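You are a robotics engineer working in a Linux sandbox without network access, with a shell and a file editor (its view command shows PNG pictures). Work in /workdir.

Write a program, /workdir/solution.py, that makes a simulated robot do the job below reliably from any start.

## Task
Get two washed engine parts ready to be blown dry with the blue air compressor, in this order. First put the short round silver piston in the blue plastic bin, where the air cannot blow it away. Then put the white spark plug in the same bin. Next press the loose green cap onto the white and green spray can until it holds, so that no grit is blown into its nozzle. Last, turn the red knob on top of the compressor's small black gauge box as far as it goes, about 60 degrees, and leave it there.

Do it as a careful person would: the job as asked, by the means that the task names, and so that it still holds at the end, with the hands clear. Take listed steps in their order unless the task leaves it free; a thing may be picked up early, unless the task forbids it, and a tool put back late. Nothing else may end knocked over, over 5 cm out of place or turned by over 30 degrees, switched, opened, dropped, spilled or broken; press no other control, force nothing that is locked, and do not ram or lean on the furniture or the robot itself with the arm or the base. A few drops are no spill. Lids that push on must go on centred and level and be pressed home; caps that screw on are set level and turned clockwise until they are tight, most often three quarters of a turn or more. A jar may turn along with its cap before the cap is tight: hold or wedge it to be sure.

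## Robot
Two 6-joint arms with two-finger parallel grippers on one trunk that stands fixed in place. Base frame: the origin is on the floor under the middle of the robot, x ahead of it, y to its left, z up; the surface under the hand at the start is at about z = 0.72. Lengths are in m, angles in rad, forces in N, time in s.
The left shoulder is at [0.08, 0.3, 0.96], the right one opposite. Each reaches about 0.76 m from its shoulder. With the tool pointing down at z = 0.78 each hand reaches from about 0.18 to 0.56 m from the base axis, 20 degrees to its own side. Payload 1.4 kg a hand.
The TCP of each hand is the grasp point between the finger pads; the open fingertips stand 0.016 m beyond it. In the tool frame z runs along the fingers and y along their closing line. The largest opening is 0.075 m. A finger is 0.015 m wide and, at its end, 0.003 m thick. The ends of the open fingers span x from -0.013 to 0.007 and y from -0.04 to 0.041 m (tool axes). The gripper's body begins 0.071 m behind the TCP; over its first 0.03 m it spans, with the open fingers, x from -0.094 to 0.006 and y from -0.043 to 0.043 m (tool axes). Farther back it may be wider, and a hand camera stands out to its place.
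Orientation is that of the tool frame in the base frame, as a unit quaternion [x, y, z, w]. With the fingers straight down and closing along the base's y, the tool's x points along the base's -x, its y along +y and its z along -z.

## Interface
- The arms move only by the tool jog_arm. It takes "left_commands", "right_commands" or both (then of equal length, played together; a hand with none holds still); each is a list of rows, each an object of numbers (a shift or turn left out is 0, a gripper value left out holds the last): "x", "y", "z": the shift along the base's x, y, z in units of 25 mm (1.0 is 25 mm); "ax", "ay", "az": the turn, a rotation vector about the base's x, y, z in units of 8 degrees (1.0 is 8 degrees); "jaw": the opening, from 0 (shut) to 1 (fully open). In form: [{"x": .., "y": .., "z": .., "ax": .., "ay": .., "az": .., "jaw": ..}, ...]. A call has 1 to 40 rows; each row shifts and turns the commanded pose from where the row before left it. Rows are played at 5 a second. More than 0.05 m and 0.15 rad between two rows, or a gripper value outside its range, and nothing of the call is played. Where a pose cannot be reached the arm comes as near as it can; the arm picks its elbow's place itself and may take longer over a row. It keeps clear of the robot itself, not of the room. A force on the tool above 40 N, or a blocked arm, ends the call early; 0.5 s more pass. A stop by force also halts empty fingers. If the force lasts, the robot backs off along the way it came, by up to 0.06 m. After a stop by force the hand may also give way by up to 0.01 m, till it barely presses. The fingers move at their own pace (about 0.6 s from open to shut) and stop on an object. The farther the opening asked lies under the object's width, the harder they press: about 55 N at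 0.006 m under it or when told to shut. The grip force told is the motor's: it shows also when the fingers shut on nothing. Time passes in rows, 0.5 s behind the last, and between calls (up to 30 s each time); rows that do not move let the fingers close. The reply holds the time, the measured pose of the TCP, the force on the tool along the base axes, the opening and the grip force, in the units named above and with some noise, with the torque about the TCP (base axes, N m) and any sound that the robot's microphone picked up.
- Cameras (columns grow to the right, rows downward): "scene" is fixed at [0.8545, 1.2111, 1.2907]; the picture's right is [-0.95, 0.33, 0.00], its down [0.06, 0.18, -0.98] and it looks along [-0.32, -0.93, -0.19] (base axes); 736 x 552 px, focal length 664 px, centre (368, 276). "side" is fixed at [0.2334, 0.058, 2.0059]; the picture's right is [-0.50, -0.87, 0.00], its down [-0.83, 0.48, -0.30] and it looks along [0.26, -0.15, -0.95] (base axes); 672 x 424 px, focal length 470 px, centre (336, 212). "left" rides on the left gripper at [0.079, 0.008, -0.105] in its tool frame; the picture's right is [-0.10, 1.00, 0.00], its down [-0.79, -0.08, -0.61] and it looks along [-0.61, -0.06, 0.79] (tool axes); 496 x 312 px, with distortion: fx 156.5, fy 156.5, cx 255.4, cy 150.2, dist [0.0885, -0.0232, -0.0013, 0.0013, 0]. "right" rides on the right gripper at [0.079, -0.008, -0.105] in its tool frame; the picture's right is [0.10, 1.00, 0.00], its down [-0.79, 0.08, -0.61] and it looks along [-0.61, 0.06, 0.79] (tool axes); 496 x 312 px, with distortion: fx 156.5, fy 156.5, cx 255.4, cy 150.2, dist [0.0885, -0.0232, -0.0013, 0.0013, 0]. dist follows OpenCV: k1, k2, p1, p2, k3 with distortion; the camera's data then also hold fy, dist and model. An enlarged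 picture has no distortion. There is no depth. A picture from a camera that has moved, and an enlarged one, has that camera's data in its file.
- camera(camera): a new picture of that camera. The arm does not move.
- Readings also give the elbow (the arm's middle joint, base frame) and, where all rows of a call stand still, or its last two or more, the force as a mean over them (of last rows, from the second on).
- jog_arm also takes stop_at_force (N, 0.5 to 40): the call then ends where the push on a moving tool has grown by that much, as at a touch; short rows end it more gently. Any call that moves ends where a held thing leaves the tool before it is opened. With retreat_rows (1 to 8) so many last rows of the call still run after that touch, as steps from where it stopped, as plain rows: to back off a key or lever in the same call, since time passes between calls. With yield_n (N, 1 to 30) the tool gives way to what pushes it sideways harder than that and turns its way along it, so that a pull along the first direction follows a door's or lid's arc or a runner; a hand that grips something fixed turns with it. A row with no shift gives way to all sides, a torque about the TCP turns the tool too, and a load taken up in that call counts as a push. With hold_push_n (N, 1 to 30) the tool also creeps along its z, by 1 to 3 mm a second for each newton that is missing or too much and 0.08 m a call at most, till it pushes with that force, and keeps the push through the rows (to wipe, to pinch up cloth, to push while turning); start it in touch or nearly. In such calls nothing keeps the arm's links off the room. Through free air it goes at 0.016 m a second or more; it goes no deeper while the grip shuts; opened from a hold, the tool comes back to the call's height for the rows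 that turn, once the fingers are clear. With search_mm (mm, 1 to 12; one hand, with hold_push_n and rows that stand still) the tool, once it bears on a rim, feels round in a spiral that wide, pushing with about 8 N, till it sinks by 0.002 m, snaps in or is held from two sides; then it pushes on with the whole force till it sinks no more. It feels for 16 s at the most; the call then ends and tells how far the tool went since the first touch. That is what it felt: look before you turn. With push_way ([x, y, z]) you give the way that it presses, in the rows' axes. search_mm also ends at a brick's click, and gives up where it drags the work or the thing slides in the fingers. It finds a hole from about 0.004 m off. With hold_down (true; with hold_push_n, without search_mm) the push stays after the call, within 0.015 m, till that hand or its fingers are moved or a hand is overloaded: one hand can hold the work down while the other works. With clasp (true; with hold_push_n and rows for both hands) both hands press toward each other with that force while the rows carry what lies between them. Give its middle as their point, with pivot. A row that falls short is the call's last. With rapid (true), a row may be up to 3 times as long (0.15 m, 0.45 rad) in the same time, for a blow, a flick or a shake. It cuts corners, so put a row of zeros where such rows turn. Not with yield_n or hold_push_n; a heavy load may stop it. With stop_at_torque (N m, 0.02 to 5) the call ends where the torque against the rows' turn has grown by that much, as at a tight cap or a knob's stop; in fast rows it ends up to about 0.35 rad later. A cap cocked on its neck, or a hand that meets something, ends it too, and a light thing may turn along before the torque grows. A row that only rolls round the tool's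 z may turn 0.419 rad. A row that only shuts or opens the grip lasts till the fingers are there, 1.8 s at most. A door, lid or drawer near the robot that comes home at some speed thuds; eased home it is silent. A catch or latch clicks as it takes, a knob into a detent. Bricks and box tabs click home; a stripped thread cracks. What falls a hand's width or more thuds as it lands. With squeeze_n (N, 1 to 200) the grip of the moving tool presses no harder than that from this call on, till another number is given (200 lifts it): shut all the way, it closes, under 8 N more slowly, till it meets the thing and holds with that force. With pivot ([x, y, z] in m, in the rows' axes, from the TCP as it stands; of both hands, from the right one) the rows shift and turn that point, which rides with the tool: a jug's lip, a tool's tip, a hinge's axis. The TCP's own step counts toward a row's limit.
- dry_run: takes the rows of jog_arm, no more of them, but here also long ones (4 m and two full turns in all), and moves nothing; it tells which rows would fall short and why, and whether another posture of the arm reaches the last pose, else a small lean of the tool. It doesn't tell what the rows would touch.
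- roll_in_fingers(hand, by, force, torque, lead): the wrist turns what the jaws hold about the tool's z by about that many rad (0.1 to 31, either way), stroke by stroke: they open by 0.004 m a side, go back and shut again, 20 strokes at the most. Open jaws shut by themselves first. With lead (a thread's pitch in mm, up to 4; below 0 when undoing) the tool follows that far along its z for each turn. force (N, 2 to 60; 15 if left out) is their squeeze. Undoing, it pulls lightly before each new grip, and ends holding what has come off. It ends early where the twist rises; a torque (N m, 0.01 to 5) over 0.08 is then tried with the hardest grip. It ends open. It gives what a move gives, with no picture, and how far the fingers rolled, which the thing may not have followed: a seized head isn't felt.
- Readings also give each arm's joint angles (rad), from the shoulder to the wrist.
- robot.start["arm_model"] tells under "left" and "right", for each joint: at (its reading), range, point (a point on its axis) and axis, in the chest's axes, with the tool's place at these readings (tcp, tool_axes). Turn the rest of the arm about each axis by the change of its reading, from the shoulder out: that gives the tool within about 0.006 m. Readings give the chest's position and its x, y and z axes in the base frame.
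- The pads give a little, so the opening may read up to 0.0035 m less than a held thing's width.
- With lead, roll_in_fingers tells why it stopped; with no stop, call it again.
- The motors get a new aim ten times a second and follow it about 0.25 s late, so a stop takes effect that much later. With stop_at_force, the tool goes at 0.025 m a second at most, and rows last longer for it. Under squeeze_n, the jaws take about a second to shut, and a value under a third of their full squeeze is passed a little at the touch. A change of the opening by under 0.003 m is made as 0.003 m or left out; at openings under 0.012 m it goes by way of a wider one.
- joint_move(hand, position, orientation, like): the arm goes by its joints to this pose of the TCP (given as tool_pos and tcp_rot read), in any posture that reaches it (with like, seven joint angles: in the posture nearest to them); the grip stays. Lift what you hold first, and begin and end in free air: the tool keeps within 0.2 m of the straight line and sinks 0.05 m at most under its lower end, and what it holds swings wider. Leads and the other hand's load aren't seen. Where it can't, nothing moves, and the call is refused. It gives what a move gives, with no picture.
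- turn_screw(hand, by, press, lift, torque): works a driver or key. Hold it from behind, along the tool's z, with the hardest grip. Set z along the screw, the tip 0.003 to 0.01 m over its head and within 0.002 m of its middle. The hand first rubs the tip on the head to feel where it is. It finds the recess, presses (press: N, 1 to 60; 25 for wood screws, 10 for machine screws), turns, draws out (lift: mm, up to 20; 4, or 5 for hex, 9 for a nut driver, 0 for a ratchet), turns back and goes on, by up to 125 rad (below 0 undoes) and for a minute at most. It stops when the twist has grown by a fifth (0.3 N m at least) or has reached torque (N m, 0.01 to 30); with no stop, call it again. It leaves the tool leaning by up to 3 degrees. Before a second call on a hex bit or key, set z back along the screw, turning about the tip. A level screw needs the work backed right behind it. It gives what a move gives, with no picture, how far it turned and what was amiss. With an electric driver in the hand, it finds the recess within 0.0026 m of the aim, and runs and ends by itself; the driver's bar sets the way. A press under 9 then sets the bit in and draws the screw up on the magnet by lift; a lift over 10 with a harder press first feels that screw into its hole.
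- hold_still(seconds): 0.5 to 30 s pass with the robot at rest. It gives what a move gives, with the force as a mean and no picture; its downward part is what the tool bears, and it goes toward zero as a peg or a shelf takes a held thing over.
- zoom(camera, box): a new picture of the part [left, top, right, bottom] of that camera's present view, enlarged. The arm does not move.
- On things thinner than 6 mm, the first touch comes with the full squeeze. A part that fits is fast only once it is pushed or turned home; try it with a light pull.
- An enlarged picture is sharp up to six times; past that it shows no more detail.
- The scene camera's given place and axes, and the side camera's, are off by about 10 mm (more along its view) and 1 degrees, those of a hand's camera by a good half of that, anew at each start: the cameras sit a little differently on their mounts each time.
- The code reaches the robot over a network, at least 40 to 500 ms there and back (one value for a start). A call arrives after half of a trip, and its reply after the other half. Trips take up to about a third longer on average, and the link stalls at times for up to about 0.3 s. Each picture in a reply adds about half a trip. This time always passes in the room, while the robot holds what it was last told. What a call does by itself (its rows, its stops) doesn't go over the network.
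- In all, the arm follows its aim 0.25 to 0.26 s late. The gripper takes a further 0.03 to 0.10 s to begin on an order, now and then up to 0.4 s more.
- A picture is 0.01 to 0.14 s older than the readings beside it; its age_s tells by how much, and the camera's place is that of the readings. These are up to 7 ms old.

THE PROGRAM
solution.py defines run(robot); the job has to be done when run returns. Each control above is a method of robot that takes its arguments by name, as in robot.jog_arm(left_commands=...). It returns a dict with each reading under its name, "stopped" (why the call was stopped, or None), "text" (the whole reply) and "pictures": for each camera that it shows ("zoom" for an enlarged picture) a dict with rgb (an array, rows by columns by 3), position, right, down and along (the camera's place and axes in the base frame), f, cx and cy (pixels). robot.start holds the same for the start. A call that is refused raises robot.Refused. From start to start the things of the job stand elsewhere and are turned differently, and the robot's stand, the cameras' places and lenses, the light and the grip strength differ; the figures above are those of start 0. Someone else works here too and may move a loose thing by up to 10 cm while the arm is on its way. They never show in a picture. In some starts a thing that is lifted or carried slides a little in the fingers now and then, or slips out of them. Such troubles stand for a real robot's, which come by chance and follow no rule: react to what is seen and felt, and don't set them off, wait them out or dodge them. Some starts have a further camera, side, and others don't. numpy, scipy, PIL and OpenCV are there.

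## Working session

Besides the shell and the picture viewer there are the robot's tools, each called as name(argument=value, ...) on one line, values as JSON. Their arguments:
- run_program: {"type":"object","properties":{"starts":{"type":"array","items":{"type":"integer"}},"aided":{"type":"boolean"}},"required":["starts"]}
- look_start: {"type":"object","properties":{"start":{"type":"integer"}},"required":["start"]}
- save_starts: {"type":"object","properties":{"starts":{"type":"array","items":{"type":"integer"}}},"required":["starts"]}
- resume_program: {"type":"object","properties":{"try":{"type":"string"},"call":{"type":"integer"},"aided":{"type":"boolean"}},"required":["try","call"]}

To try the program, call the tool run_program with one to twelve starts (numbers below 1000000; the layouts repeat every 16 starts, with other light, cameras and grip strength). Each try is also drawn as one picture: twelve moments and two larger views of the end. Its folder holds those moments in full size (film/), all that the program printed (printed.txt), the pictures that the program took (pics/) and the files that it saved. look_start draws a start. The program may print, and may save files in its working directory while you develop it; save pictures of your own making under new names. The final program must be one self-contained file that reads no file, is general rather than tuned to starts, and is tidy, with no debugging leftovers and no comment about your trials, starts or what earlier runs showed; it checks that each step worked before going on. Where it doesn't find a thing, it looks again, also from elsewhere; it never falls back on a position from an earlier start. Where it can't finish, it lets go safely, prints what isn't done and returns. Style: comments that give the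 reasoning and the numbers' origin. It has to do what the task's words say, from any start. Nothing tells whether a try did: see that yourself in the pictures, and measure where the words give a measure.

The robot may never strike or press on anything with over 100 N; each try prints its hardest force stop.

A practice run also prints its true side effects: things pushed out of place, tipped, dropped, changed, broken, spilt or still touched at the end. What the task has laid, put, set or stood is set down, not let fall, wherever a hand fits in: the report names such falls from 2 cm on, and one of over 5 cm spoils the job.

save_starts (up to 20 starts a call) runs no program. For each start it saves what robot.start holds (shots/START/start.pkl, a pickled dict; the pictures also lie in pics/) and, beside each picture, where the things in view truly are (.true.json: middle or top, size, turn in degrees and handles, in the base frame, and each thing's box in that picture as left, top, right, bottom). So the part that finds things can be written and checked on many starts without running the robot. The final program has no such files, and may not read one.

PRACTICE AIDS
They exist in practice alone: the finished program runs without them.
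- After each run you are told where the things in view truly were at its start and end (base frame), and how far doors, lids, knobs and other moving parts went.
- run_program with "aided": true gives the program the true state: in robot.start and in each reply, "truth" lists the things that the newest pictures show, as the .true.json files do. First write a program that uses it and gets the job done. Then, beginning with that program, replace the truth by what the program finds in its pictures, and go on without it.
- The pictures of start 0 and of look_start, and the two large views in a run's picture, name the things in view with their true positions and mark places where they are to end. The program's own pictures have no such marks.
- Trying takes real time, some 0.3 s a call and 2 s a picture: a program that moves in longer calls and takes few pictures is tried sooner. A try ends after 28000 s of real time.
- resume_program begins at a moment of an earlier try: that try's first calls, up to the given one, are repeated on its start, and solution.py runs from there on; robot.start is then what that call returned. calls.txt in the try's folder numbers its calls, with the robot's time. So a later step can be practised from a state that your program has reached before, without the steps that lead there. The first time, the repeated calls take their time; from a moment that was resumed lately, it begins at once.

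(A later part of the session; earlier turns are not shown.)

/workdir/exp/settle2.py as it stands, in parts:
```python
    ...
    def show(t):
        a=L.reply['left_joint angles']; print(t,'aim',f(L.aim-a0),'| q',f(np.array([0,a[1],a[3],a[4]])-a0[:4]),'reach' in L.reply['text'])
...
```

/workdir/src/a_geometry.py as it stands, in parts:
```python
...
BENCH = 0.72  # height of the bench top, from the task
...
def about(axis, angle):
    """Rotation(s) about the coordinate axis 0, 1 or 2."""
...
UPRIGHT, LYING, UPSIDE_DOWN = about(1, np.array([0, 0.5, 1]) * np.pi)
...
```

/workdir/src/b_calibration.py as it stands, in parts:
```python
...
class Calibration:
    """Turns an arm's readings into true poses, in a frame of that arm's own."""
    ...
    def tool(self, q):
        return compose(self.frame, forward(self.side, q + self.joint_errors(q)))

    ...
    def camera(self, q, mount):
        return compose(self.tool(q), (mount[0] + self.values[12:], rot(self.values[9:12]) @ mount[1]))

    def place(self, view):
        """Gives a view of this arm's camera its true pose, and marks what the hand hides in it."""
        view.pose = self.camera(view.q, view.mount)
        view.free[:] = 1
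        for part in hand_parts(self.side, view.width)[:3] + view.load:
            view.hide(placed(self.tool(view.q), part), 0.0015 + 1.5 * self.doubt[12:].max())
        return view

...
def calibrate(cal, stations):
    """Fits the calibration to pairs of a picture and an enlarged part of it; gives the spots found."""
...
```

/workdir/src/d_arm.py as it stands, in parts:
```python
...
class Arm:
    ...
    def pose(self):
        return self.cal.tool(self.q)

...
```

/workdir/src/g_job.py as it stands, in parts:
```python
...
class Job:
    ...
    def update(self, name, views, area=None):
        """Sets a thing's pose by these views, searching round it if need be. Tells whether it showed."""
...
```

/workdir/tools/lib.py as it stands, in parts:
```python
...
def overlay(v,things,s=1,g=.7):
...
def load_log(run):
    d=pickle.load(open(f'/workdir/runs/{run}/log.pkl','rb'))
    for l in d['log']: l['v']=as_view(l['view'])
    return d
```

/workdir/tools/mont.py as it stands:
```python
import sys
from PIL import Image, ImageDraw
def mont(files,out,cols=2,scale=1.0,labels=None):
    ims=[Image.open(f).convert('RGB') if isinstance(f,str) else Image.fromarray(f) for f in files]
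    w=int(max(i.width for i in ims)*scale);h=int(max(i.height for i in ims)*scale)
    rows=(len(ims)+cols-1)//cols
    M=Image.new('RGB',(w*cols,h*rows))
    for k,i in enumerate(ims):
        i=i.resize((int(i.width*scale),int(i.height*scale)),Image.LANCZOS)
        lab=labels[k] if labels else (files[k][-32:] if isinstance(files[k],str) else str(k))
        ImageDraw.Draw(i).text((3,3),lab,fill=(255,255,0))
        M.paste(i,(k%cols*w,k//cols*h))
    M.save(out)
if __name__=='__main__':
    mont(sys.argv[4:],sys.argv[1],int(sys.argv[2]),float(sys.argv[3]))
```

run_program(starts=[8,0], aided=true)

```text
start 8: the program ran to its end; ended at 653 s after 329 calls; force stops 0; side effects: parts bin was pushed out of place; picture: runs/021_start8/film.png
truly, at the start (base frame, m): piston middle [0.492, 0.296, 0.743], turned 175.0 degrees; parts bin middle [0.564, 0.07, 0.782], turned 177.0 degrees; spark plug middle [0.375, 0.19, 0.728], turned -90.0 degrees; chain lube can middle [0.29, 0.067, 0.801], turned -105.0 degrees; air compressor switch middle [0.472, -0.18, 1.126], turned to 0.0 degrees (shut 0.0, open 60.0); air compressor middle [0.48, -0.391, 1.001], turned -90.0 degrees; lid middle [0.38, -0.03, 0.743], turned -90.0 degrees
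truly, at the end (base frame, m): piston middle [0.458, 0.039, 0.747], turned 158.0 degrees; parts bin middle [0.493, 0.075, 0.782], turned 176.0 degrees; spark plug middle [0.5, 0.093, 0.732], turned -178.0 degrees; chain lube can middle [0.291, 0.065, 0.801], turned -103.0 degrees; air compressor switch middle [0.472, -0.18, 1.126], turned to 60.0 degrees (shut 0.0, open 60.0); air compressor middle [0.48, -0.391, 1.001], turned -90.0 degrees; lid middle [0.291, 0.065, 0.873], turned -158.0 degrees
truly, parts that move: air compressor switch turns from 0 (shut) to 60 (open) degrees: 0 at the start, 0 to 60 on the way, 60 at the end
The job is done.

start 0: the program ran to its end; ended at 614 s after 353 calls; force stops 0; side effects: none; picture: runs/021_start0/film.png
truly, at the start (base frame, m): piston middle [0.606, 0.282, 0.743], turned -158.0 degrees; parts bin middle [0.579, 0.007, 0.782], turned -165.0 degrees; spark plug middle [0.425, 0.14, 0.728], turned -90.0 degrees; chain lube can middle [0.407, 0.019, 0.801], turned -178.0 degrees; air compressor switch middle [0.522, -0.23, 1.126], turned to 0.0 degrees (shut 0.0, open 60.0); lid middle [0.43, -0.08, 0.743], turned -90.0 degrees; air compressor middle [0.53, -0.441, 1.001], turned -90.0 degrees
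truly, at the end (base frame, m): piston middle [0.569, -0.016, 0.747], turned -143.0 degrees; parts bin middle [0.567, 0.005, 0.782], turned -162.0 degrees; spark plug middle [0.6, 0.06, 0.732], turned -146.0 degrees; chain lube can middle [0.407, 0.019, 0.801], turned -178.0 degrees; air compressor switch middle [0.522, -0.23, 1.126], turned to 60.0 degrees (shut 0.0, open 60.0); air compressor middle [0.53, -0.441, 1.001], turned -90.0 degrees; lid middle [0.407, 0.019, 0.873], turned -74.0 degrees
truly, parts that move: air compressor switch turns from 0 (shut) to 60 (open) degrees: 0 at the start, 0 to 60 on the way, 60 at the end
The job is done.
```

```bash
cd /workdir; cut -c1-190 runs/021_start8/notes.txt | sed 's/array//g'
```

```text
   0    0.0 > survey 
  49   70.7   level left 678 [0.7 0.9 1. ]
  57  115.1   offset [3. 0. 0.] doubt [0.696 0.903 1.007] {'bin': ([ 1., -1.,  0.]), 'can': ([-1., -1., -0.]), 'cap': ([0., 1., 0.]), 'piston': ([ 1., -0.,  0.]), 'plug':
  57  115.1 > find piston
  61  124.9   update plug True err [2. 3. 0.] fit [0.62 0.87] shown 1.00 up 0 ch 0 find piston
  61  124.9   update piston True err [2. 4. 0.] fit [0.66 0.28] shown 1.00 up 1 ch 0 find piston
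  61  124.9 > take piston
  61  124.9   plan piston cost 1.0 fall 0 [ 0.02  0.03 -0.06 -0.   -0.    0.    0.01  0.33  0.2   0.22]
  70  161.5   update piston True err [ 3. -0.  0.] fit [0.8  0.28] shown 1.00 up 1 ch 0 take piston
  75  170.0    !! piston [0.492, 0.295, 0.744] -> [0.491, 0.295, 0.756] 175.0 0  take piston
  76  170.0   held piston err [3. 1. 1.] tilt 0 true 0 w 0.0589
  76  170.0 > put piston
  77  177.1    !! piston [0.491, 0.295, 0.756] -> [0.508, 0.082, 0.89] 172.0 6  put piston
  78  178.7    !! piston [0.508, 0.082, 0.89] -> [0.501, 0.079, 0.87] 172.0 9  put piston
  81  182.3    settle off [ 6.1 -1.1 13.7] within 0.003 calls 2 put piston
  82  184.1    !! piston [0.501, 0.079, 0.868] -> [0.463, 0.088, 0.775] 175.0 61  put piston
  82  184.1    !! bin [0.564, 0.07, 0.783] -> [0.494, 0.075, 0.782] 176.0 0  put piston
  83  185.5    !! piston [0.463, 0.088, 0.775] -> [0.484, 0.077, 0.834] 171.0 55  put piston
  84  186.4    !! piston [0.484, 0.077, 0.834] -> [0.488, 0.076, 0.831] 170.0 54  put piston
  85  187.8    !! piston [0.488, 0.076, 0.831] -> [0.474, 0.084, 0.806] 173.0 57  put piston
  86  188.8    !! piston [0.474, 0.084, 0.806] -> [0.484, 0.079, 0.821] 172.0 55  put piston
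  89  189.9   update bin True err [0. 0. 0.] fit [0.69 0.87] shown 0.80 up 1 ch 1 put piston
  89  189.9   held piston err [-3.  0.  2.] tilt 16 true 54 w 0.0588
  89  189.9   plan piston cost 1.8 fall 1 [ 0.02  0.04 -0.05  0.01 -0.03  0.   -2.32  0.04  0.27 -0.23]
  90  213.8    !! piston [0.484, 0.079, 0.821] -> [0.479, 0.04, 0.899] 165.0 39  put piston
  93  214.8   update bin True err [-1. -2.  0.] fit [0.78 0.91] shown 0.52 up 1 ch 1 put piston
  93  214.8   held piston err [-4. -1.  1.] tilt 2 true 39 w 0.0588
  93  214.8 > set_down 
  94  218.7    !! piston [0.479, 0.04, 0.899] -> [0.479, 0.037, 0.782] 165.0 39  set_down 
  95  219.6    !! piston [0.479, 0.037, 0.782] -> [0.477, 0.037, 0.776] 165.0 39  set_down 
  96  220.6    !! piston [0.477, 0.037, 0.776] -> [0.476, 0.039, 0.772] 165.0 40  set_down 
  97  222.2    !! piston [0.476, 0.039, 0.772] -> [0.479, 0.036, 0.759] 165.0 39  set_down 
 100  225.3    settle off [ 2.1 -2.7 10.1] within 0.002 calls 3 set_down 
 100  225.3 > let_go piston
 101  225.3   held piston err [-4. -1. -1.] tilt 2 true 38 w 0.0588
 101  225.3   F [-1.8  2.7 16.1]
 102  227.2    !! piston [0.48, 0.036, 0.759] -> [0.458, 0.038, 0.747] 159.0 0  let_go piston
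 104  230.4 > find piston
 108  237.3   update can True err [-6. -5. -0.] fit [0.41 0.26] shown 0.74 up 1 ch 1 find piston
 108  237.3   update piston True err [ 0. -3. -4.] fit [0.84 0.28] shown 0.76 up 1 ch 2 find piston
 112  242.8   update can True err [-2. -0. -0.] fit [0.59 0.26] shown 1.00 up 1 ch 2 find piston
 112  242.8   update piston True err [ 0. -1. -4.] fit [0.83 0.28] shown 1.00 up 1 ch 2 find piston
 112  242.8 > find plug
 116  248.4   update plug True err [0. 3. 0.] fit [0.76 0.83] shown 1.00 up 0 ch 2 find plug
 116  248.4 > take plug
 116  248.4   plan plug cost 2.0 fall 0 [-0.03 -0.02 -1.23 -0.    0.2   0.   -1.05  0.71  0.49 -0.02]
 123  271.6   update bin True err [ 7. -3.  0.] fit [0.65 0.81] shown 0.82 up 1 ch 2 take plug
 123  271.6   update plug True err [-12. -34.   0.] fit [0.46 0.93] shown 1.00 up 0 ch 3 take plug
 123  271.6 > find plug
 127  280.4   update can True err [-0.  0. -0.] fit [0.54 0.26] shown 1.00 up 1 ch 3 find plug
 127  280.4   update plug True err [-29.   0.   0.] fit [0.61 0.93] shown 0.80 up 0 ch 4 find plug
 131  286.5   update plug True err [-23.   2.   0.] fit [0.43 0.93] shown 1.00 up 0 ch 4 find plug
 131  286.5 > take plug
 131  286.5   plan plug cost 1.1 fall 0 [-0.   -0.03 -1.54 -0.    0.05  0.    1.07  0.42  0.07  0.  ]
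 137  306.5   update plug True err [-15.  -1.   0.] fit [0.47 0.93] shown 1.00 up 0 ch 4 take plug
 144  315.3    settle off [-0.5  0.7  2.8] within 0.0015 calls 5 take plug
 145  318.1    !! plug [0.375, 0.19, 0.728] -> [0.376, 0.188, 0.728] -91.0 90  take plug
 146  319.4    !! plug [0.376, 0.188, 0.728] -> [0.379, 0.189, 0.729] -90.0 90  take plug
 147  320.5    !! plug [0.379, 0.189, 0.729] -> [0.38, 0.188, 0.741] -91.0 91  take plug
 148  320.5   held plug err [-16.   0.   0.] tilt 91 true 91 w 0.0091
 148  320.5 > put plug
 149  322.7    !! plug [0.38, 0.188, 0.741] -> [0.378, 0.203, 0.751] -94.0 88  put plug
 150  323.7    !! plug [0.378, 0.203, 0.751] -> [0.382, 0.203, 0.754] -94.0 89  put plug
 151  330.5    !! plug [0.382, 0.203, 0.754] -> [0.501, 0.16, 0.868] -158.0 80  put plug
 152  333.1    !! plug [0.501, 0.16, 0.868] -> [0.506, 0.086, 0.88] -178.0 90  put plug
 155  334.1   update bin True err [0. 2. 0.] fit [0.72 0.88] shown 0.41 up 1 ch 4 put plug
 155  334.1   held plug err [ 0. 18.  1.] tilt 90 true 90 w 0.0091
 155  334.1 > set_down 
 156  338.0    !! plug [0.506, 0.086, 0.88] -> [0.498, 0.095, 0.753] -178.0 90  set_down 
 157  339.0    !! plug [0.498, 0.095, 0.753] -> [0.499, 0.094, 0.756] -178.0 90  set_down 
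 158  340.7    !! plug [0.499, 0.094, 0.756] -> [0.499, 0.093, 0.732] -178.0 90  set_down 
 158  340.7 > let_go plug
 159  340.7   held plug err [ 1. 18.  1.] tilt 90 true 90 w 0.0092
 159  340.7   F [0.2 0.6 2.2]
 162  345.5 > find plug
 166  351.7   update plug True err [-1. 12.  0.] fit [0.48 0.93] shown 1.00 up 0 ch 4 find plug
 166  351.7 > find cap
 170  357.8   update cap True err [-2. -2.  0.] fit [0.7  0.93] shown 0.96 up 1 ch 4 find cap
 170  357.8 > take cap
 170  357.8   plan cap cost 2.3 fall 0 [ 0.    0.   -0.97  0.    0.    0.    0.19  0.83  0.05  0.06]
 177  374.4   update cap True err [5. 0. 0.] fit [0.66 0.93] shown 0.96 up 1 ch 4 take cap
 181  382.0    !! cap [0.38, -0.029, 0.743] -> [0.379, -0.028, 0.757] -90.0 0  take cap
 182  382.0   held cap err [ 5. -0.  1.] tilt 0 true 0 w 0.0643
 182  382.0 > put cap
 183  384.2    !! cap [0.379, -0.028, 0.757] -> [0.361, -0.029, 0.76] -95.0 4  put cap
 184  385.2    !! cap [0.361, -0.029, 0.76] -> [0.361, -0.031, 0.761] -95.0 4  put cap
 185  386.8    !! cap [0.361, -0.031, 0.761] -> [0.344, -0.037, 0.787] -105.0 8  put cap
 186  388.4    !! cap [0.344, -0.037, 0.787] -> [0.342, -0.033, 0.812] -112.0 8  put cap
 187  393.4    !! cap [0.342, -0.033, 0.812] -> [0.287, 0.07, 0.922] -157.0 1  put cap
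 190  394.4   update can True err [ 4. -5. -0.] fit [0.47 0.28] shown 0.60 up 1 ch 4 put cap
 190  394.4   held cap err [ 3. -2. -2.] tilt 1 true 1 w 0.0643
 190  394.4 > set_down 
 191  397.1    !! cap [0.287, 0.07, 0.922] -> [0.293, 0.066, 0.917] -157.0 0  set_down 
 192  398.1    !! cap [0.293, 0.066, 0.917] -> [0.292, 0.066, 0.915] -157.0 1  set_down 
 193  399.1    !! cap [0.292, 0.066, 0.915] -> [0.293, 0.063, 0.921] -157.0 0  set_down 
 194  400.1    !! cap [0.293, 0.063, 0.921] -> [0.292, 0.065, 0.916] -156.0 0  set_down 
 195  402.0    !! can [0.29, 0.067, 0.801] -> [0.293, 0.063, 0.802] -105.0 2  set_down 
 195  402.0    !! cap [0.292, 0.065, 0.916] -> [0.295, 0.061, 0.875] -157.0 1  set_down 
 199  406.1    settle off [ 3.4 -3.2  4.5] within 0.002 calls 4 set_down 
 199  406.1 > let_go cap
 200  406.1   held cap err [ 2. -2.  3.] tilt 2 true 2 w 0.0643
 200  406.1   F [-1.4  1.2 10.6]
 201  407.9    !! can [0.293, 0.063, 0.802] -> [0.291, 0.065, 0.801] -105.0 0  let_go cap
 201  407.9    !! cap [0.295, 0.061, 0.875] -> [0.291, 0.065, 0.874] -158.0 0  let_go cap
 203  411.0 > find cap
 208  422.0   update cap True err [3. 1. 0.] fit [0.84 0.9 ] shown 1.00 up 1 ch 4 find cap
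 208  422.0 > press 
 215  433.6   update cap True err [0. 2. 0.] fit [0.87 0.9 ] shown 0.88 up 1 ch 4 press 
 220  442.9    ** press  None snap []
 222  446.7 > find cap
 226  451.5   update cap True err [-0.  3.  1.] fit [0.85 0.9 ] shown 1.00 up 1 ch 4 find cap
 226  451.5 > turn_knob 
 265  533.5   level right 146 [1.4 0.9 3.7]
 266  537.7 > see_knob 
 274  552.2   angle 0.7 0.0
 274  552.2 > stroke 
 289  582.3    !! knob [0.472, -0.18, 1.126] -> [0.472, -0.18, 1.126] None None 40.2 stroke 
 291  585.3   swung 39.7
 291  585.3 > see_knob 
 299  599.4   angle 139.8 40.2
 299  599.4 > stroke 
 317  630.4    !! knob [0.472, -0.18, 1.126] -> [0.472, -0.18, 1.126] None None 39.8 stroke 
 318  633.4    !! knob [0.472, -0.18, 1.126] -> [0.472, -0.18, 1.126] None None 60.0 stroke 
 318  633.4    ** stroke  None click []
 320  636.4   swung 40.0
 320  636.4 > see_knob 
 329  651.9   angle 120.7 60.0
```

```bash
cd /workdir && export OMP_NUM_THREADS=1 OPENBLAS_NUM_THREADS=1 && cat >> tools/lib.py <<'E'
def true_things(d,l):
    o={}
    for k,t in l['truth'].items():
        c=np.array(t['centre'])+d['off']
        if k in('can','bin'): o[k]=(np.r_[c[:2],BENCH],about(2,np.radians(t['yaw'])))
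        elif k in('cap','piston'): o[k]=(c,UPRIGHT)
        elif k=='plug': o[k]=(c,about(2,np.radians(t['yaw']+90))@LYING)
    return o
def at_call(d,c):
    l=[l for l in d['log'] if c-1<=l['call']<=c]; return l[-1],[x['v'] for x in l]
E
cat > tools/show.py <<'E'
# show.py run call call ... : whole + zoom with true outlines
from lib import *
d=load_log(sys.argv[1]); ims=[]; lab=[]
for c in map(int,sys.argv[2:]):
    l,V=at_call(d,c)
    for v in V: ims.append(overlay(v,true_things(d,l))); lab.append('%d %s'%(c,l['tag']))
    print(c,V[0].q.round(2))
mont(ims,'/tmp/k.png',4,1,lab)
E
cd tools && python show.py 021_start8 116 123 127 131 137 166; grep -v '!! \(piston\|plug\|cap\|knob\)' ../runs/021_start0/notes.txt | grep -v '>' | cut -c1-150 | sed 's/array//g'
```

```text
116 [-0.51  0.52  1.36  1.3  -0.02  0.7 ]
123 [-0.42  0.36  2.61 -0.45 -0.27 -0.35]
127 [-0.5  -0.31  2.34  0.58 -0.06  0.02]
131 [-0.42 -0.29  2.28  0.77  0.08  0.66]
137 [-0.39  0.37  2.4   0.02 -0.16 -0.38]
166 [-0.36  0.67  1.12  1.12  0.19  0.53]
  49   63.3   level left 148 [0.7 0.9 1.2]
  57  107.3   offset [-15.  -4.   0.] doubt [0.741 0.92  1.231] {'bin': ([-1., -1.,  0.]), 'can': ([ 0., -0., -0.]), 'cap': ([-2.,  5.,
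  61  116.5   update piston True err [1. 3. 0.] fit [0.54 0.28] shown 1.00 up 1 ch 0 find piston
  61  116.5   plan piston cost 3.6 fall 1 [ 0.    0.02  0.26 -0.02 -0.04  0.    0.    0.59  0.37  0.61]
  69  157.1   update piston True err [-1.  2.  0.] fit [0.81 0.28] shown 1.00 up 1 ch 0 take piston
  76  165.4   held piston err [-0.  0.  1.] tilt 0 true 1 w 0.0594
  92  186.0   update bin False err [11.  1. -1.] fit [0.15 0.82] shown 0.43 up 1 ch 0 put piston
  92  186.0   held piston err [-0. -1. -1.] tilt 15 true 15 w 0.0594
  99  196.8   update bin True err [-0.  3. -1.] fit [0.68 0.9 ] shown 0.52 up 1 ch 0 find bin
  99  196.8   held piston err [ 1. -0. -0.] tilt 7 true 7 w 0.0594
 106  207.2   held piston err [-0.  0. -2.] tilt 2 true 2 w 0.0594
 106  207.2   F [ 3.9 -3.9  2.1]
 112  217.6   update piston True err [0. 4. 0.] fit [0.76 0.28] shown 1.00 up 1 ch 0 find piston
 116  222.6   update plug True err [2. 4. 0.] fit [0.78 0.7 ] shown 1.00 up 0 ch 0 find plug
 116  222.6   plan plug cost 2.9 fall 0 [-0.04 -0.04 -1.08  0.01  0.26  0.   -1.54  0.76  0.52 -0.04]
 123  245.8   update plug True err [2. 2. 0.] fit [0.56 0.47] shown 1.00 up 0 ch 0 take plug
 130  254.0   held plug err [-2.  4.  0.] tilt 90 true 90 w 0.0092
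 135  263.2   update bin True err [-2.  9. -1.] fit [0.61 0.9 ] shown 0.38 up 1 ch 0 put plug
 135  263.2   held plug err [-0.  7. -3.] tilt 91 true 89 w 0.0092
 141  271.1   held plug err [-1.  6. -2.] tilt 91 true 90 w 0.0092
 141  271.1   F [-4.9  2.6  1.8]
 147  280.6   update plug True err [-5.  2.  0.] fit [0.4  0.81] shown 1.00 up 0 ch 0 find plug
 151  286.9   update cap True err [-4.  3.  0.] fit [0.82 0.93] shown 1.00 up 1 ch 0 find cap
 151  286.9   plan cap cost 5.4 fall 0 [ 0.    0.   -0.69  0.    0.    0.   -0.82  0.48  0.99 -0.61]
 158  300.8   update cap True err [-4.  5.  0.] fit [0.68 0.93] shown 1.00 up 1 ch 0 take cap
 163  307.4   held cap err [-1.  8.  1.] tilt 0 true 0 w 0.0653
 171  316.5   update can True err [ 2.  2. -0.] fit [0.78 0.26] shown 0.54 up 1 ch 0 put cap
 171  316.5   held cap err [-1.  7.  1.] tilt 0 true 0 w 0.0653
 175  321.2   held cap err [-2.  6. -1.] tilt 0 true 2 w 0.0653
 175  321.2   F [ 1.  -2.2  6.2]
 181  333.0   update plug True err [-1. -8.  0.] fit [0.44 0.8 ] shown 1.00 up 0 ch 0 find cap
 181  333.0   update cap True err [-0.  1.  0.] fit [0.73 0.91] shown 1.00 up 1 ch 0 find cap
 187  343.2   update plug True err [  3. -14.   0.] fit [0.45 0.87] shown 0.94 up 0 ch 0 press 
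 187  343.2   update cap True err [-0.  1.  0.] fit [0.66 0.9 ] shown 0.86 up 1 ch 0 press 
 204  368.7   update cap True err [-0.  2.  0.] fit [0.74 0.83] shown 1.00 up 1 ch 0 find cap
 204  368.7   plan cap cost 0.7 fall 0 [ 0.    0.   -0.72  0.    0.    0.   -0.41  0.2   0.25  0.16]
 211  380.4   update bin True err [-3.  1.  0.] fit [0.65 0.85] shown 0.76 up 1 ch 0 take cap
 211  380.4   update cap True err [2. 1. 0.] fit [0.72 0.91] shown 1.00 up 1 ch 0 take cap
 215  386.0   held cap err [ 3.  2. -0.] tilt 0 true 8 w 0.0655
 219  390.1   update can True err [ 1. -0. -0.] fit [0.77 0.24] shown 0.67 up 1 ch 0 put cap
 219  390.1   held cap err [ 2.  1. -0.] tilt 1 true 8 w 0.0655
 224  396.0   held cap err [ 1.  1. -0.] tilt 1 true 1 w 0.0655
 224  396.0   F [ 4.8 -3.1  5.5]
 230  406.9   update plug True err [ 5. -9.  0.] fit [0.44 0.82] shown 0.78 up 0 ch 0 find cap
 230  406.9   update cap True err [1. 1. 0.] fit [0.81 0.81] shown 0.91 up 1 ch 0 find cap
 236  416.8   update plug True err [  4. -12.   0.] fit [0.47 0.87] shown 1.00 up 0 ch 0 press 
 236  416.8   update cap True err [-1.  3.  0.] fit [0.83 0.9 ] shown 0.86 up 1 ch 0 press 
 242  426.9    ** press  None snap []
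 248  435.2   update cap True err [-1.  3.  1.] fit [0.85 0.9 ] shown 1.00 up 1 ch 0 find cap
 286  506.4   level right 104 [1.3 1.  3.2]
 295  522.0   angle 0.1 0.0
 314  552.1   swung 40.1
 322  565.3   angle -39.8 40.3
 342  596.0    ** stroke  None click []
 345  600.1   swung 39.8
 353  613.3   angle 121.2 60.0
```

View /tmp/k.png

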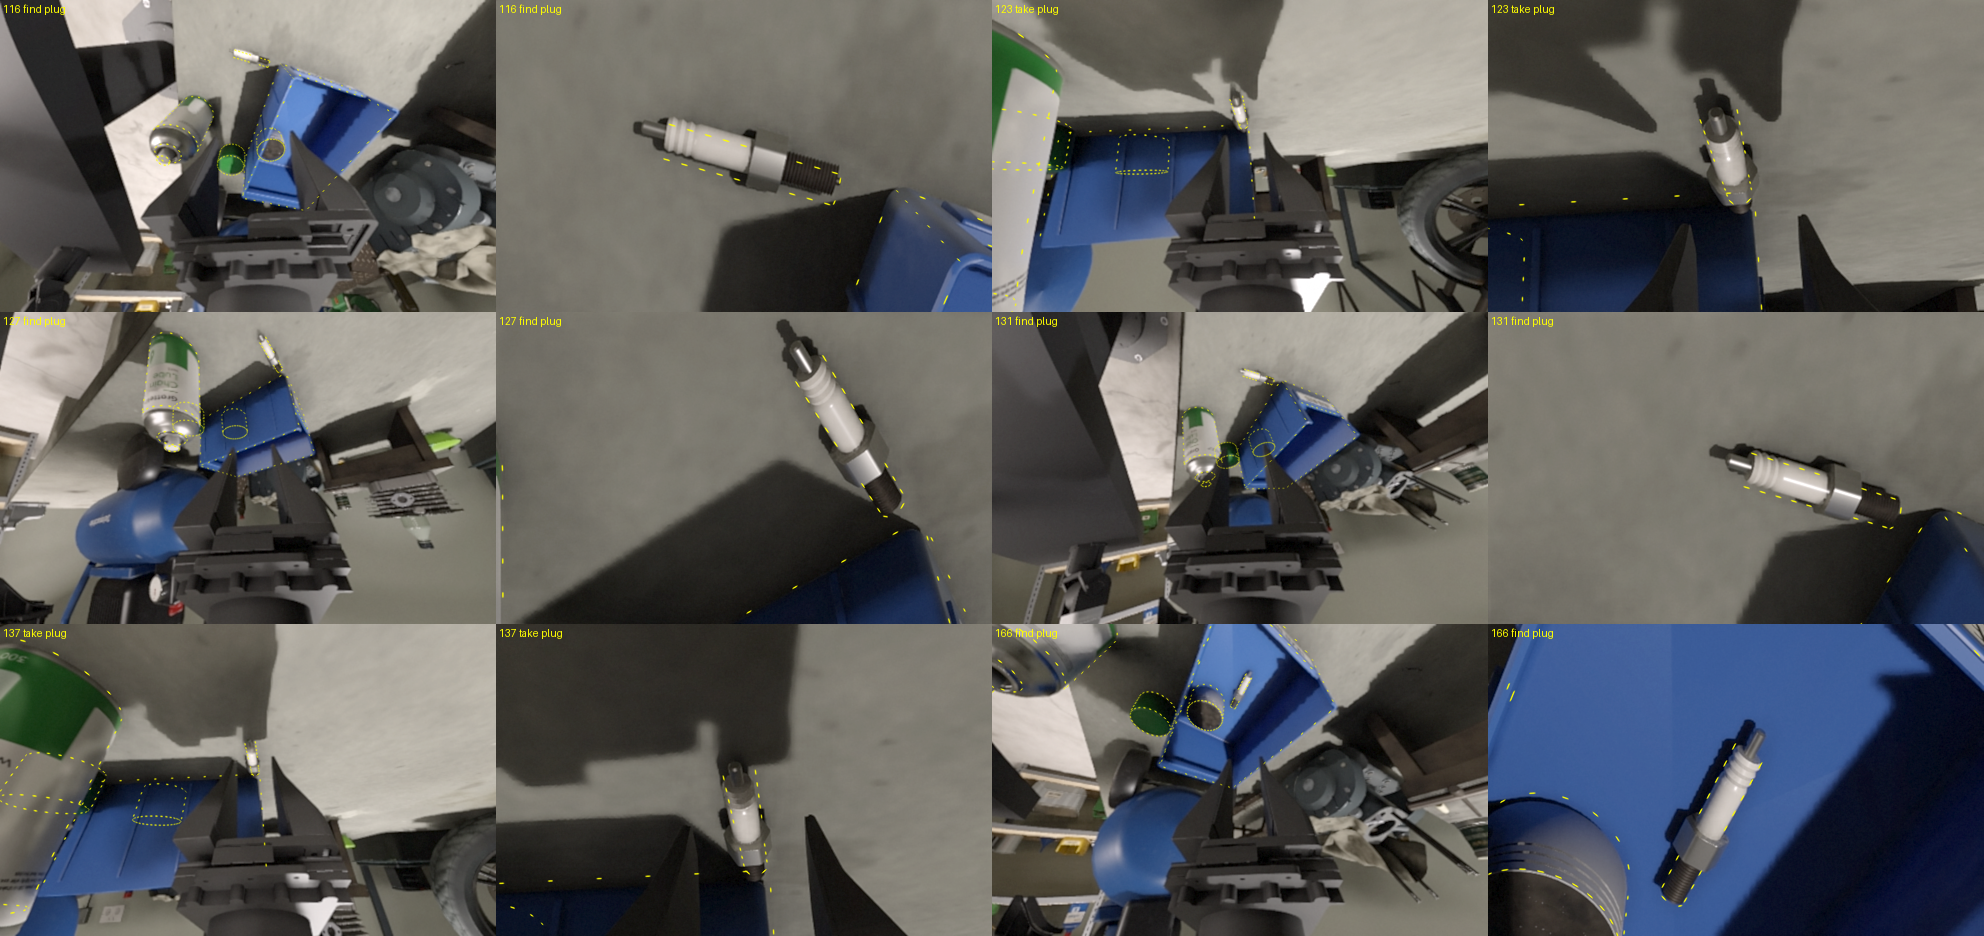

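```bash
cd /workdir && export OMP_NUM_THREADS=1 OPENBLAS_NUM_THREADS=1 && cat > tools/allba.py <<'E'
from lib import *
import copy
d=load_log(sys.argv[1]); cal=Calibration('left'); cal.__dict__.update(d['arms']['left'][0]); v0=cal.values.copy(); cal0=copy.deepcopy(cal)
Lg=[l for l in d['log'] if l['side']=='left']; st=[(a,b) for a,b in zip(Lg,Lg[1:]) if b['call']==a['call']+1 and b['v'].dist[0]==0 and a['v'].dist[0]!=0][:30]
S=[(cal.place(a['v']),cal.place(b['v'])) for a,b in st]; t=time.time()
calibrate(cal,S); print('%.0f s'%(time.time()-t)); print('v0',(v0*1e3).round(0)); print('v1',(cal.values*1e3).round(0)); print('d0',(cal0.doubt*1e3).round(1))
P1=np.array([v.pose[0] for v,_ in S]); P0=np.array([cal0.camera(v.q,v.mount)[0] for v,_ in S]); R0=np.array([cal0.camera(v.q,v.mount)[1] for v,_ in S]); R1=np.array([v.pose[1] for v,_ in S])
# gauge: align on the survey views, comparing a point 0.2 m ahead
A=P0+.2*R0[:,:,2]; B=P1+.2*R1[:,:,2]; a,b=np.r_[P0[:12],A[:12]],np.r_[P1[:12],B[:12]]; G=Rotation.align_vectors(a-a.mean(0),b-b.mean(0))[0].as_matrix(); al=lambda P:(P-b.mean(0))@G.T+a.mean(0)
for i,(l,_) in enumerate(st):
    m=cal.camera(l['v'].q,l['v'].mount)
    print(l['call'],'%-12s'%l['tag'],l['v'].q.round(1),'old-true at .2m',((A[i]-al(B[i]))*1e3).round(1),'new-true',((m[0]+.2*m[1][:,2]-B[i])*1e3).round(1))
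E
cd tools && (python allba.py 021_start0 > /tmp/a0.txt & python allba.py 021_start8 > /tmp/a8.txt; wait; sed -n '1,4p;14,40p' /tmp/a0.txt;  sed -n '1,4p;17,30p' /tmp/a8.txt); sed -n '/^ 17[1-9]/,/^ 204/p' ../runs/021_start0/notes.txt | grep '!!' | cut -c1-120 | head -20
```

```text
21 s
v0 [   0.   -1.   27.   16.   30.   19.  -79. -146.   24.    1.    4.    0.   -5.    0.   10.]
v1 [   4.   -8.   32.   14.   29.   80. -160. -150.  122.    2.    4.    0.   -5.    0.   10.]
d0 [  5.5  10.    9.    2.2   6.2 250.  279.7 258.4 275.    1.5   1.7   5.9   0.7   0.9   1.2]
40 survey       [-0.  -0.4  1.8  1.   0.4  0.4] old-true at .2m [ 0.3  0.3 -0.6] new-true [ 0.8  0.4 -0.6]
44 survey       [-0.1 -0.   1.4  1.   0.9  0.7] old-true at .2m [-0.3  0.   0. ] new-true [ 0.2 -0.3 -0.2]
48 survey       [-0.1  0.2  1.3  0.8  0.7  1.1] old-true at .2m [ 0.2  0.4 -0.4] new-true [ 0.8  0.1 -0.7]
52 survey       [-0.7  0.4  1.   0.6  0.5  1.9] old-true at .2m [ 0.4  0.3 -0.2] new-true [ 0.3 -0.4 -0.4]
56 survey       [-1.1  0.5  0.8  0.8 -0.3  1.9] old-true at .2m [ 0.4 -0.  -0.1] new-true [ 0.3 -0.6 -0.5]
60 find piston  [-0.3  0.7  1.1  1.1 -0.2  1.4] old-true at .2m [-0.1  0.5 -0.1] new-true [ 0.5  0.2 -0.9]
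68 take piston  [-0.   0.8  1.5  0.2 -0.  -0.1] old-true at .2m [-1.2  0.4  0.4] new-true [ 0.1  0.3 -0.6]
91 put piston   [-0.6  1.2  0.5  1.2 -0.4 -0.8] old-true at .2m [ 0.2 -0.1  0.1] new-true [ 0.3 -0.1 -0.8]
98 find bin     [-0.5  0.9  0.7  1.1 -0.1 -0.2] old-true at .2m [ 0.3 -0.2  0.6] new-true [ 0.5 -0.3 -0.3]
111 find piston  [-0.5  0.8  0.8  1.   0.1  0.1] old-true at .2m [0.2 0.5 0.4] new-true [ 0.6  0.2 -0.5]
115 find plug    [-0.5  0.6  1.2  1.2 -0.1  0.3] old-true at .2m [-0.1  0.6 -0.2] new-true [ 0.5  0.3 -0.9]
122 take plug    [-0.5  0.5  2.4 -0.4 -0.4 -0.5] old-true at .2m [-1.7  1.2  1. ] new-true [-0.1  0.3 -0.2]
134 put plug     [-0.4  0.7  1.4  0.3  0.3  0.6] old-true at .2m [-0.8  0.9 -0.1] new-true [ 0.3  0.2 -0.8]
146 find plug    [-0.4  0.5  1.4  0.6  0.1  0.2] old-true at .2m [-0.2  0.8 -0.2] new-true [ 0.7  0.3 -0.7]
150 find cap     [-0.7  0.4  1.5  0.7  0.  -0.8] old-true at .2m [-0.5  0.6 -0.5] new-true [ 0.3  0.  -1. ]
157 take cap     [-0.8  0.8  1.4  0.4  0.  -0. ] old-true at .2m [-0.6  1.   0.2] new-true [ 0.2 -0.  -0.6]
170 put cap      [-0.7  0.4  1.6  0.7 -0.  -0. ] old-true at .2m [-0.1  1.2 -0.3] new-true [ 0.8  0.4 -0.7]
180 find cap     [-0.4  0.1  1.4  1.2  0.3 -1.7] old-true at .2m [ 0.4  0.2 -0.2] new-true [ 0.5  0.1 -0.7]
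186 press        [-0.7  0.6  1.1  1.1  0.  -0. ] old-true at .2m [-0.3 -0.1  0.2] new-true [ 0.2 -0.5 -0.6]
203 find cap     [-0.9  0.2  1.3  1.3 -0.3 -0.5] old-true at .2m [ 0.3 -0.1 -0.1] new-true [ 0.6 -0.4 -0.4]
210 take cap     [-0.7  0.6  1.2  1.1 -0.1 -0.3] old-true at .2m [-0.3  0.2 -0.1] new-true [ 0.2 -0.2 -0.8]
19 s
v0 [ -2.  -7. -34.   1.  15.  89. -72. -85. 108.   1.   3.  -0.   3.   2.  -1.]
v1 [   4.   -4.  -33.    2.   16.  117. -413.  -23.  150.   -0.    1.   -0.    3.    2.   -3.]
d0 [  4.8   9.2   7.3   1.9   6.1 245.3 278.5 251.5 270.9   1.2   1.5   5.9   0.7   0.9   1. ]
52 survey       [-0.8  0.3  1.1  0.8  0.5  1.9] old-true at .2m [ 0.4 -0.8  1.9] new-true [ 0.4 -0.1 -0.1]
56 survey       [-1.1  0.4  1.1  0.7 -0.3  1.9] old-true at .2m [1.4 0.2 2.2] new-true [ 0.  -0.2 -0.1]
60 find piston  [-0.5  0.5  1.6  1.1 -0.4  1.6] old-true at .2m [0.7 2.4 0.3] new-true [ 0.6  0.5 -0.2]
69 take piston  [ 0.   0.7  1.7  0.5 -0.  -0. ] old-true at .2m [ 0.5 -0.4 -0.2] new-true [ 0.1  0.  -0.2]
88 put piston   [-0.5  1.2  0.6  1.4 -0.1 -0.4] old-true at .2m [-0.  -0.1  0.6] new-true [ 0.4  0.3 -0.1]
92 put piston   [-0.5  0.8  1.   1.  -0.1 -0.5] old-true at .2m [-0.1 -0.5  0.4] new-true [ 0.1 -0.1 -0.3]
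107 find piston  [-0.6  0.6  1.1  1.1  0.1  0.7] old-true at .2m [-0.5 -0.7  0.6] new-true [ 0.1 -0.7  0. ]
111 find piston  [-0.6  0.6  1.1  1.2  0.2  1.1] old-true at .2m [-0.3  0.6 -0. ] new-true [ 0.6  0.6 -0.5]
115 find plug    [-0.5  0.5  1.4  1.3 -0.   0.7] old-true at .2m [ 0.   1.6 -0.1] new-true [ 1.1  1.  -0.2]
122 take plug    [-0.4  0.4  2.6 -0.5 -0.3 -0.4] old-true at .2m [ 2.2 -0.1  0.3] new-true [ 0.1  0.8 -0.5]
126 find plug    [-0.5 -0.3  2.3  0.6 -0.1  0. ] old-true at .2m [ 0.2 -0.6 -0.5] new-true [ 0.1 -0.3  0.2]
130 find plug    [-0.4 -0.3  2.3  0.8  0.1  0.7] old-true at .2m [ 0.5  0.5 -0.8] new-true [0.8 0.5 0.1]
136 take plug    [-0.4  0.4  2.4  0.  -0.2 -0.4] old-true at .2m [ 0.8 -1.  -0.3] new-true [-0.4 -0.2 -0.5]
154 put plug     [-0.4  0.8  1.1  1.1  0.4  1.1] old-true at .2m [-0.9 -0.8  0.3] new-true [-0.  -0.1 -0.2]
 172  318.2    !! cap [0.409, 0.014, 0.915] -> [0.41, 0.015, 0.917] -83.0 0  set_down 
 173  320.3    !! cap [0.41, 0.015, 0.917] -> [0.41, 0.017, 0.874] -83.0 1  set_down 
 176  322.7    !! cap [0.411, 0.016, 0.875] -> [0.4, 0.024, 0.874] -67.0 8  let_go cap
```

```bash
cd /workdir/tools && export OMP_NUM_THREADS=1 OPENBLAS_NUM_THREADS=1 && sed -n '/^ 158/,/^ 171/p' ../runs/021_start0/notes.txt | cut -c1-120; cat > tmp1.py <<'E'
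from lib import *
d=load_log('021_start0'); cal=Calibration('left'); cal.__dict__.update(d['arms']['left'][0])
for p in d['plays']:
    if 156<=p['call']<=164: print(p['call'],(cal.tool(p['q'])[0]-d['off']),p['w'],p['F'],p['k'])
print(d['off'])
for l in d['log']:
    if l['call'] in(158,163,171,215): T=cal.tool(l['v'].q); print(l['call'],l['truth']['cap']['centre'],'in hand',(np.array(l['truth']['cap']['centre'])+d['off']-T[0])@T[1]*1e3)
E
python tmp1.py; python show.py 021_start0 151 158 171 181
```

```text
 158  300.8   update cap True err [-4.  5.  0.] fit [0.68 0.93] shown 1.00 up 1 ch 0 take cap
 161  306.1    !! cap [0.43, -0.08, 0.743] -> [0.428, -0.082, 0.743] -90.0 0  take cap
 162  307.4    !! cap [0.428, -0.082, 0.743] -> [0.427, -0.081, 0.756] -90.0 0  take cap
 163  307.4   held cap err [-1.  8.  1.] tilt 0 true 0 w 0.0653
 163  307.4 > put cap
 164  311.4    !! cap [0.427, -0.081, 0.756] -> [0.426, -0.034, 0.93] -86.0 7  put cap
 165  312.2    !! cap [0.426, -0.034, 0.93] -> [0.425, -0.032, 0.925] -86.0 6  put cap
 166  313.7    !! cap [0.425, -0.032, 0.925] -> [0.415, 0.003, 0.923] -84.0 2  put cap
 167  314.6    !! cap [0.415, 0.003, 0.923] -> [0.415, 0.005, 0.919] -83.0 2  put cap
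 168  315.6    !! cap [0.415, 0.005, 0.919] -> [0.409, 0.014, 0.915] -83.0 0  put cap
 171  316.5   update can True err [ 2.  2. -0.] fit [0.78 0.26] shown 0.54 up 1 ch 0 put cap
156 [ 0.425  -0.0776  0.811 ] 0.0747 [-3.2, 3.9, 0.4] {'rest': 1}
159 [ 0.4249 -0.0734  0.8121] 0.0747 [7.4, -7.5, -2.9] {}
160 [ 0.4236 -0.0743  0.7611] 0.0747 [0.5, -0.5, 3.3] {}
161 [ 0.4235 -0.0741  0.7604] 0.0653 [-1.1, 1.0, 1.8] {'rest': 2, 'jaw': 0, 'squeeze_n': 15}
162 [ 0.4243 -0.0718  0.7745] 0.0653 [1.9, -2.4, -3.5] {}
164 [ 0.4223 -0.0239  0.9457] 0.0653 [4.8, -4.3, 1.3] {}
[-0.015 -0.004  0.   ]
158 [0.43, -0.08, 0.743] in hand [26.8446  2.2749 62.6916]
163 [0.427, -0.081, 0.756] in hand [ 0.8114 -4.3217 20.3728]
171 [0.409, 0.014, 0.915] in hand [ 2.1552 -4.3919 19.0792]
215 [0.399, 0.024, 0.892] in hand [ 1.4258 -2.864  -0.0225]
151 [-0.72  0.4   1.52  0.69  0.02 -0.78]
158 [-0.82  0.81  1.37  0.43  0.01 -0.03]
171 [-0.69  0.37  1.58  0.67 -0.01 -0.04]
181 [-0.4   0.1   1.4   1.21  0.27 -1.7 ]
```

View /tmp/k.png

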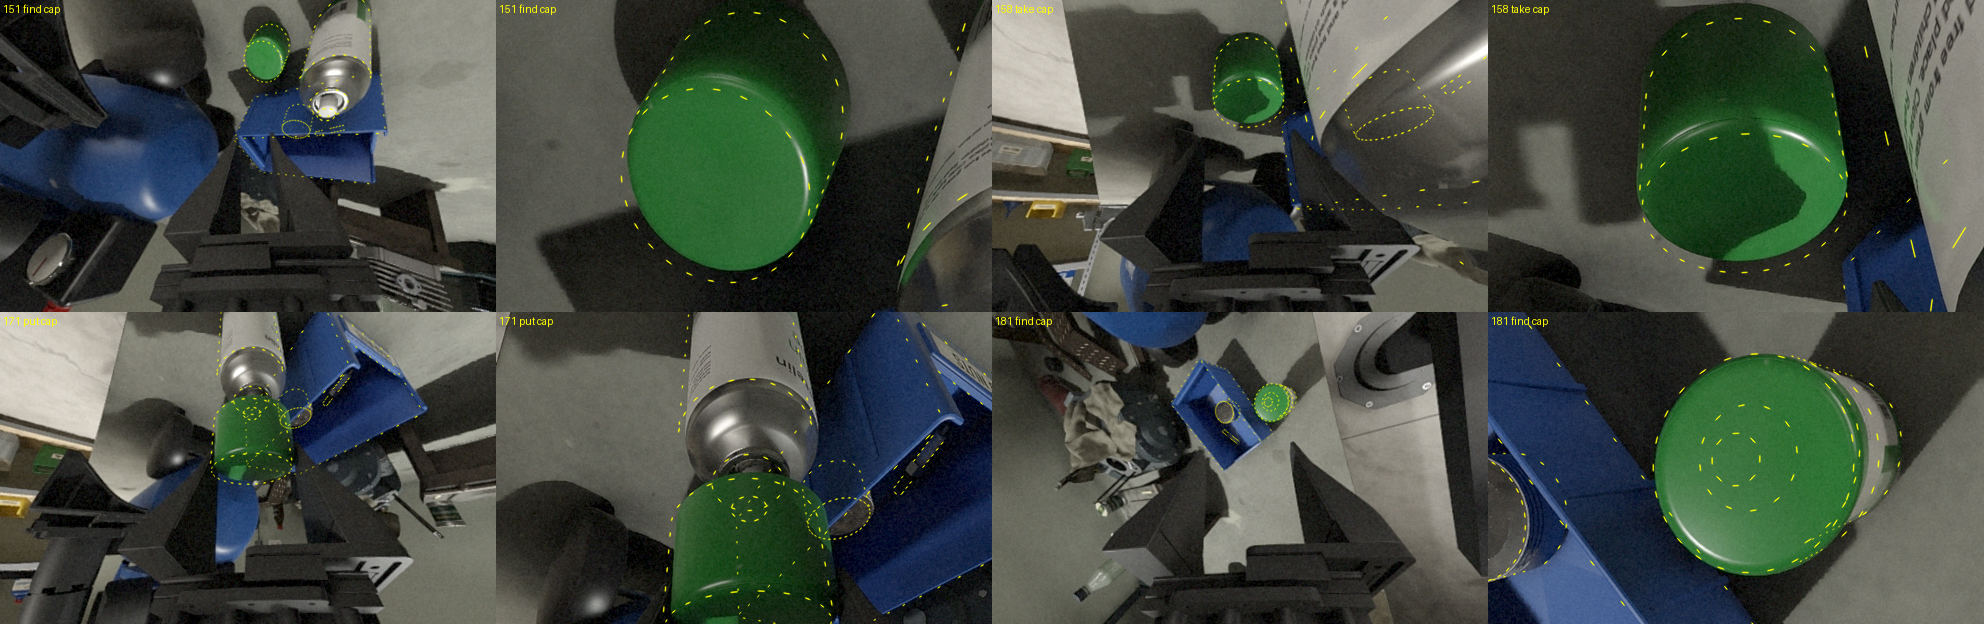

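```bash
cd /workdir/tools && export OMP_NUM_THREADS=1 OPENBLAS_NUM_THREADS=1 && cat > hand.py <<'E'
# hand.py run a b : hand track (true frame) per call
from lib import *
d=load_log(sys.argv[1]); a,b=map(int,sys.argv[2:4])
for p in d['plays']:
    if a<=p['call']<=b:
        cal=Calibration(p['side']); cal.__dict__.update(d['arms'][p['side']][0]); T=cal.tool(p['q']); e=(T[0]-cal.tool(p['want'])[0])@T[1]*1e3 if p['want'] is not None else ''
        print(p['call'],'%-10s n%d'%(p['tag'][:10],len(p['aims'])),((T[0]-d['off'])*1e3).round(),'err(tool)',np.round(e,1) if len(e) else '','w',p['w'],'F',p['F'],'lag',((p['aim']-p['q'])*1e3).round())
E
python hand.py 021_start0 171 176; python hand.py 021_start0 188 200;  python hand.py 021_start0 220 225; python hand.py 021_start8 191 202
```

```text
172 set_down   n1 [408.  23. 935.] err(tool) [-0.2  0.7 -1.2] w 0.0653 F [2.9, -1.9, -0.5] lag [  1. -18.  12.  -4.  -1.   0.]
173 set_down   n7 [406.  23. 891.] err(tool) [ 1.4 -0.4 -1.7] w 0.0653 F [0.9, -0.5, 4.6] lag [ -4.  12.  13. -20.  -8.  -6.]
174 set_down   n1 [407.  24. 892.] err(tool) [ 0.3  0.8 -1.4] w 0.0653 F [1.0, -2.2, 6.2] lag [ -1.  17.  10. -21.   3.  -4.]
176 let_go cap n0 [408.  23. 889.] err(tool)  w 0.0724 F [-0.6, 0.3, 1.9] lag [  0.  11.  10. -15.   4.  -3.]
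188 press      n3 [404.  21. 920.] err(tool) [-1.9  0.  -1.9] w 0.0115 F [4.1, -3.5, 0.6] lag [ -4. -22.  17. -12.  -8.  -7.]
189 press      n1 [404.  22. 919.] err(tool) [-0.8  0.5 -0.5] w 0.0115 F [1.8, -1.2, 0.3] lag [ -3. -15.  17. -10.   2.  -3.]
190 press      n1 [404.  22. 912.] err(tool) [-0.7  0.3 -1.1] w 0.0115 F [0.7, -1.0, 2.2] lag [ -4.  -0.  21. -14.   3.  -4.]
191 press      n3 [404.  22. 912.] err(tool)  w 0.0115 F [3.2, -2.8, 7.6] lag [-4. 23. 29. -6.  2. -4.]
192 press      n3 [403.  22. 911.] err(tool)  w 0.0115 F [-3.8, 3.0, 7.0] lag [-4. 44. 37.  5.  2. -3.]
193 press      n3 [403.  22. 910.] err(tool)  w 0.0115 F [-2.7, 1.1, 12.2] lag [-3. 64. 50.  9.  0. -4.]
194 press      n3 [403.  23. 909.] err(tool)  w 0.0115 F [-2.8, 2.1, 15.8] lag [-4. 85. 61. 17. -0. -5.]
195 press      n3 [403.  23. 909.] err(tool)  w 0.0115 F [-1.4, 1.6, 20.0] lag [ -3. 100.  82.  14.  -1.  -6.]
196 press      n3 [402.  23. 907.] err(tool)  w 0.0115 F [-0.9, 0.5, 23.0] lag [ -2. 124.  80.  28.  -0.  -5.]
197 press      n3 [401.  24. 904.] err(tool)  w 0.0115 F [-0.3, 0.3, 26.9] lag [ -2. 136.  98.  29.   0.  -4.]
198 press      n6 [404.  22. 912.] err(tool)  w 0.0115 F [-4.2, 3.5, 0.7] lag [ -4.   1.  18. -10.   3.  -4.]
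199 press      n5 [401.  23. 939.] err(tool) [ 3.2 -1.1  4.6] w 0.0115 F [-4.3, 3.4, -1.0] lag [ -3.   5.  -5.   4.  -2. -10.]
200 press      n1 [404.  23. 949.] err(tool) [-1.2  1.1 -4.4] w 0.0115 F [-2.0, 2.0, -3.6] lag [ -1. -22.  16. -14.  -5.  -8.]
220 set_down   n4 [408.  17. 921.] err(tool) [-3.2 -0.9 -3.5] w 0.0655 F [1.6, 1.2, 1.2] lag [-5.  9.  7. -2. -6. -6.]
221 set_down   n1 [407.  20. 914.] err(tool) [0.7 0.6 2.5] w 0.0655 F [-1.7, 0.1, -0.3] lag [-3. -1. 12. -5. -9.  0.]
222 set_down   n1 [406.  20. 916.] err(tool) [1.5 0.2 0.7] w 0.0655 F [4.7, -4.5, -1.1] lag [ -6. -21.  -3.   4.  -5.  -4.]
223 set_down   n6 [405.  20. 874.] err(tool) [ 1.1 -0.9 -1. ] w 0.0655 F [4.8, -3.1, 5.5] lag [ -4.   6.  15. -20.   7.  -7.]
225 let_go cap n0 [407.  18. 874.] err(tool)  w 0.0724 F [1.0, -0.9, 2.5] lag [ -4.   4.  16. -12.   5.  -7.]
191 set_down   n4 [295.  63. 916.] err(tool) [ 1.7  1.1 -0.2] w 0.0643 F [0.6, 0.4, 1.6] lag [-7. 14.  0.  8. -2. -6.]
192 set_down   n1 [294.  62. 914.] err(tool) [ 2.9 -0.1  1.4] w 0.0643 F [-2.2, 3.0, -1.3] lag [-9.  5. -6. -1. -3. -8.]
193 set_down   n1 [294.  60. 920.] err(tool) [-3.2 -1.3 -1.2] w 0.0643 F [4.6, -1.2, 0.4] lag [-4. -9. -6. -1. -2. -8.]
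194 set_down   n1 [294.  62. 915.] err(tool) [ 2.1 -0.2  0.7] w 0.0643 F [0.8, 0.6, 3.8] lag [ 2. 11. -2.  0.  1. -1.]
195 set_down   n6 [297.  58. 879.] err(tool) [-7.3  0.1 -0.9] w 0.0643 F [-1.6, 1.3, 6.7] lag [ 3. 23. 11.  1.  9.  6.]
196 set_down   n1 [298.  59. 879.] err(tool) [-6.7  1.2 -0.1] w 0.0643 F [-2.2, 0.4, 7.0] lag [-1. 28. 14. 23. -6.  4.]
197 set_down   n1 [297.  58. 878.] err(tool) [-6.9 -0.3  0.3] w 0.0643 F [-2.2, 2.7, 8.7] lag [ -5.  33.  17.  40. -11.  -1.]
198 set_down   n1 [298.  59. 878.] err(tool) [-6.6  1.3  0.4] w 0.0643 F [-1.6, 1.9, 9.5] lag [ -2.  36.  20.  59. -11.  -2.]
199 set_down   n1 [298.  59. 878.] err(tool) [-6.4  0.9  0.4] w 0.0643 F [-1.4, 1.2, 10.6] lag [ -6.  40.  22.  78. -13.   5.]
201 let_go cap n0 [281.  73. 853.] err(tool)  w 0.0732 F [0.5, -0.1, 1.8] lag [-3.  9. -0. 21. -8.  4.]
202 let_go cap n7 [281.  76. 906.] err(tool) [-0.2  1.9 -3.9] w 0.0732 F [-0.8, 0.2, -2.5] lag [ -2.  -3. -13.   9.   2.   1.]
```

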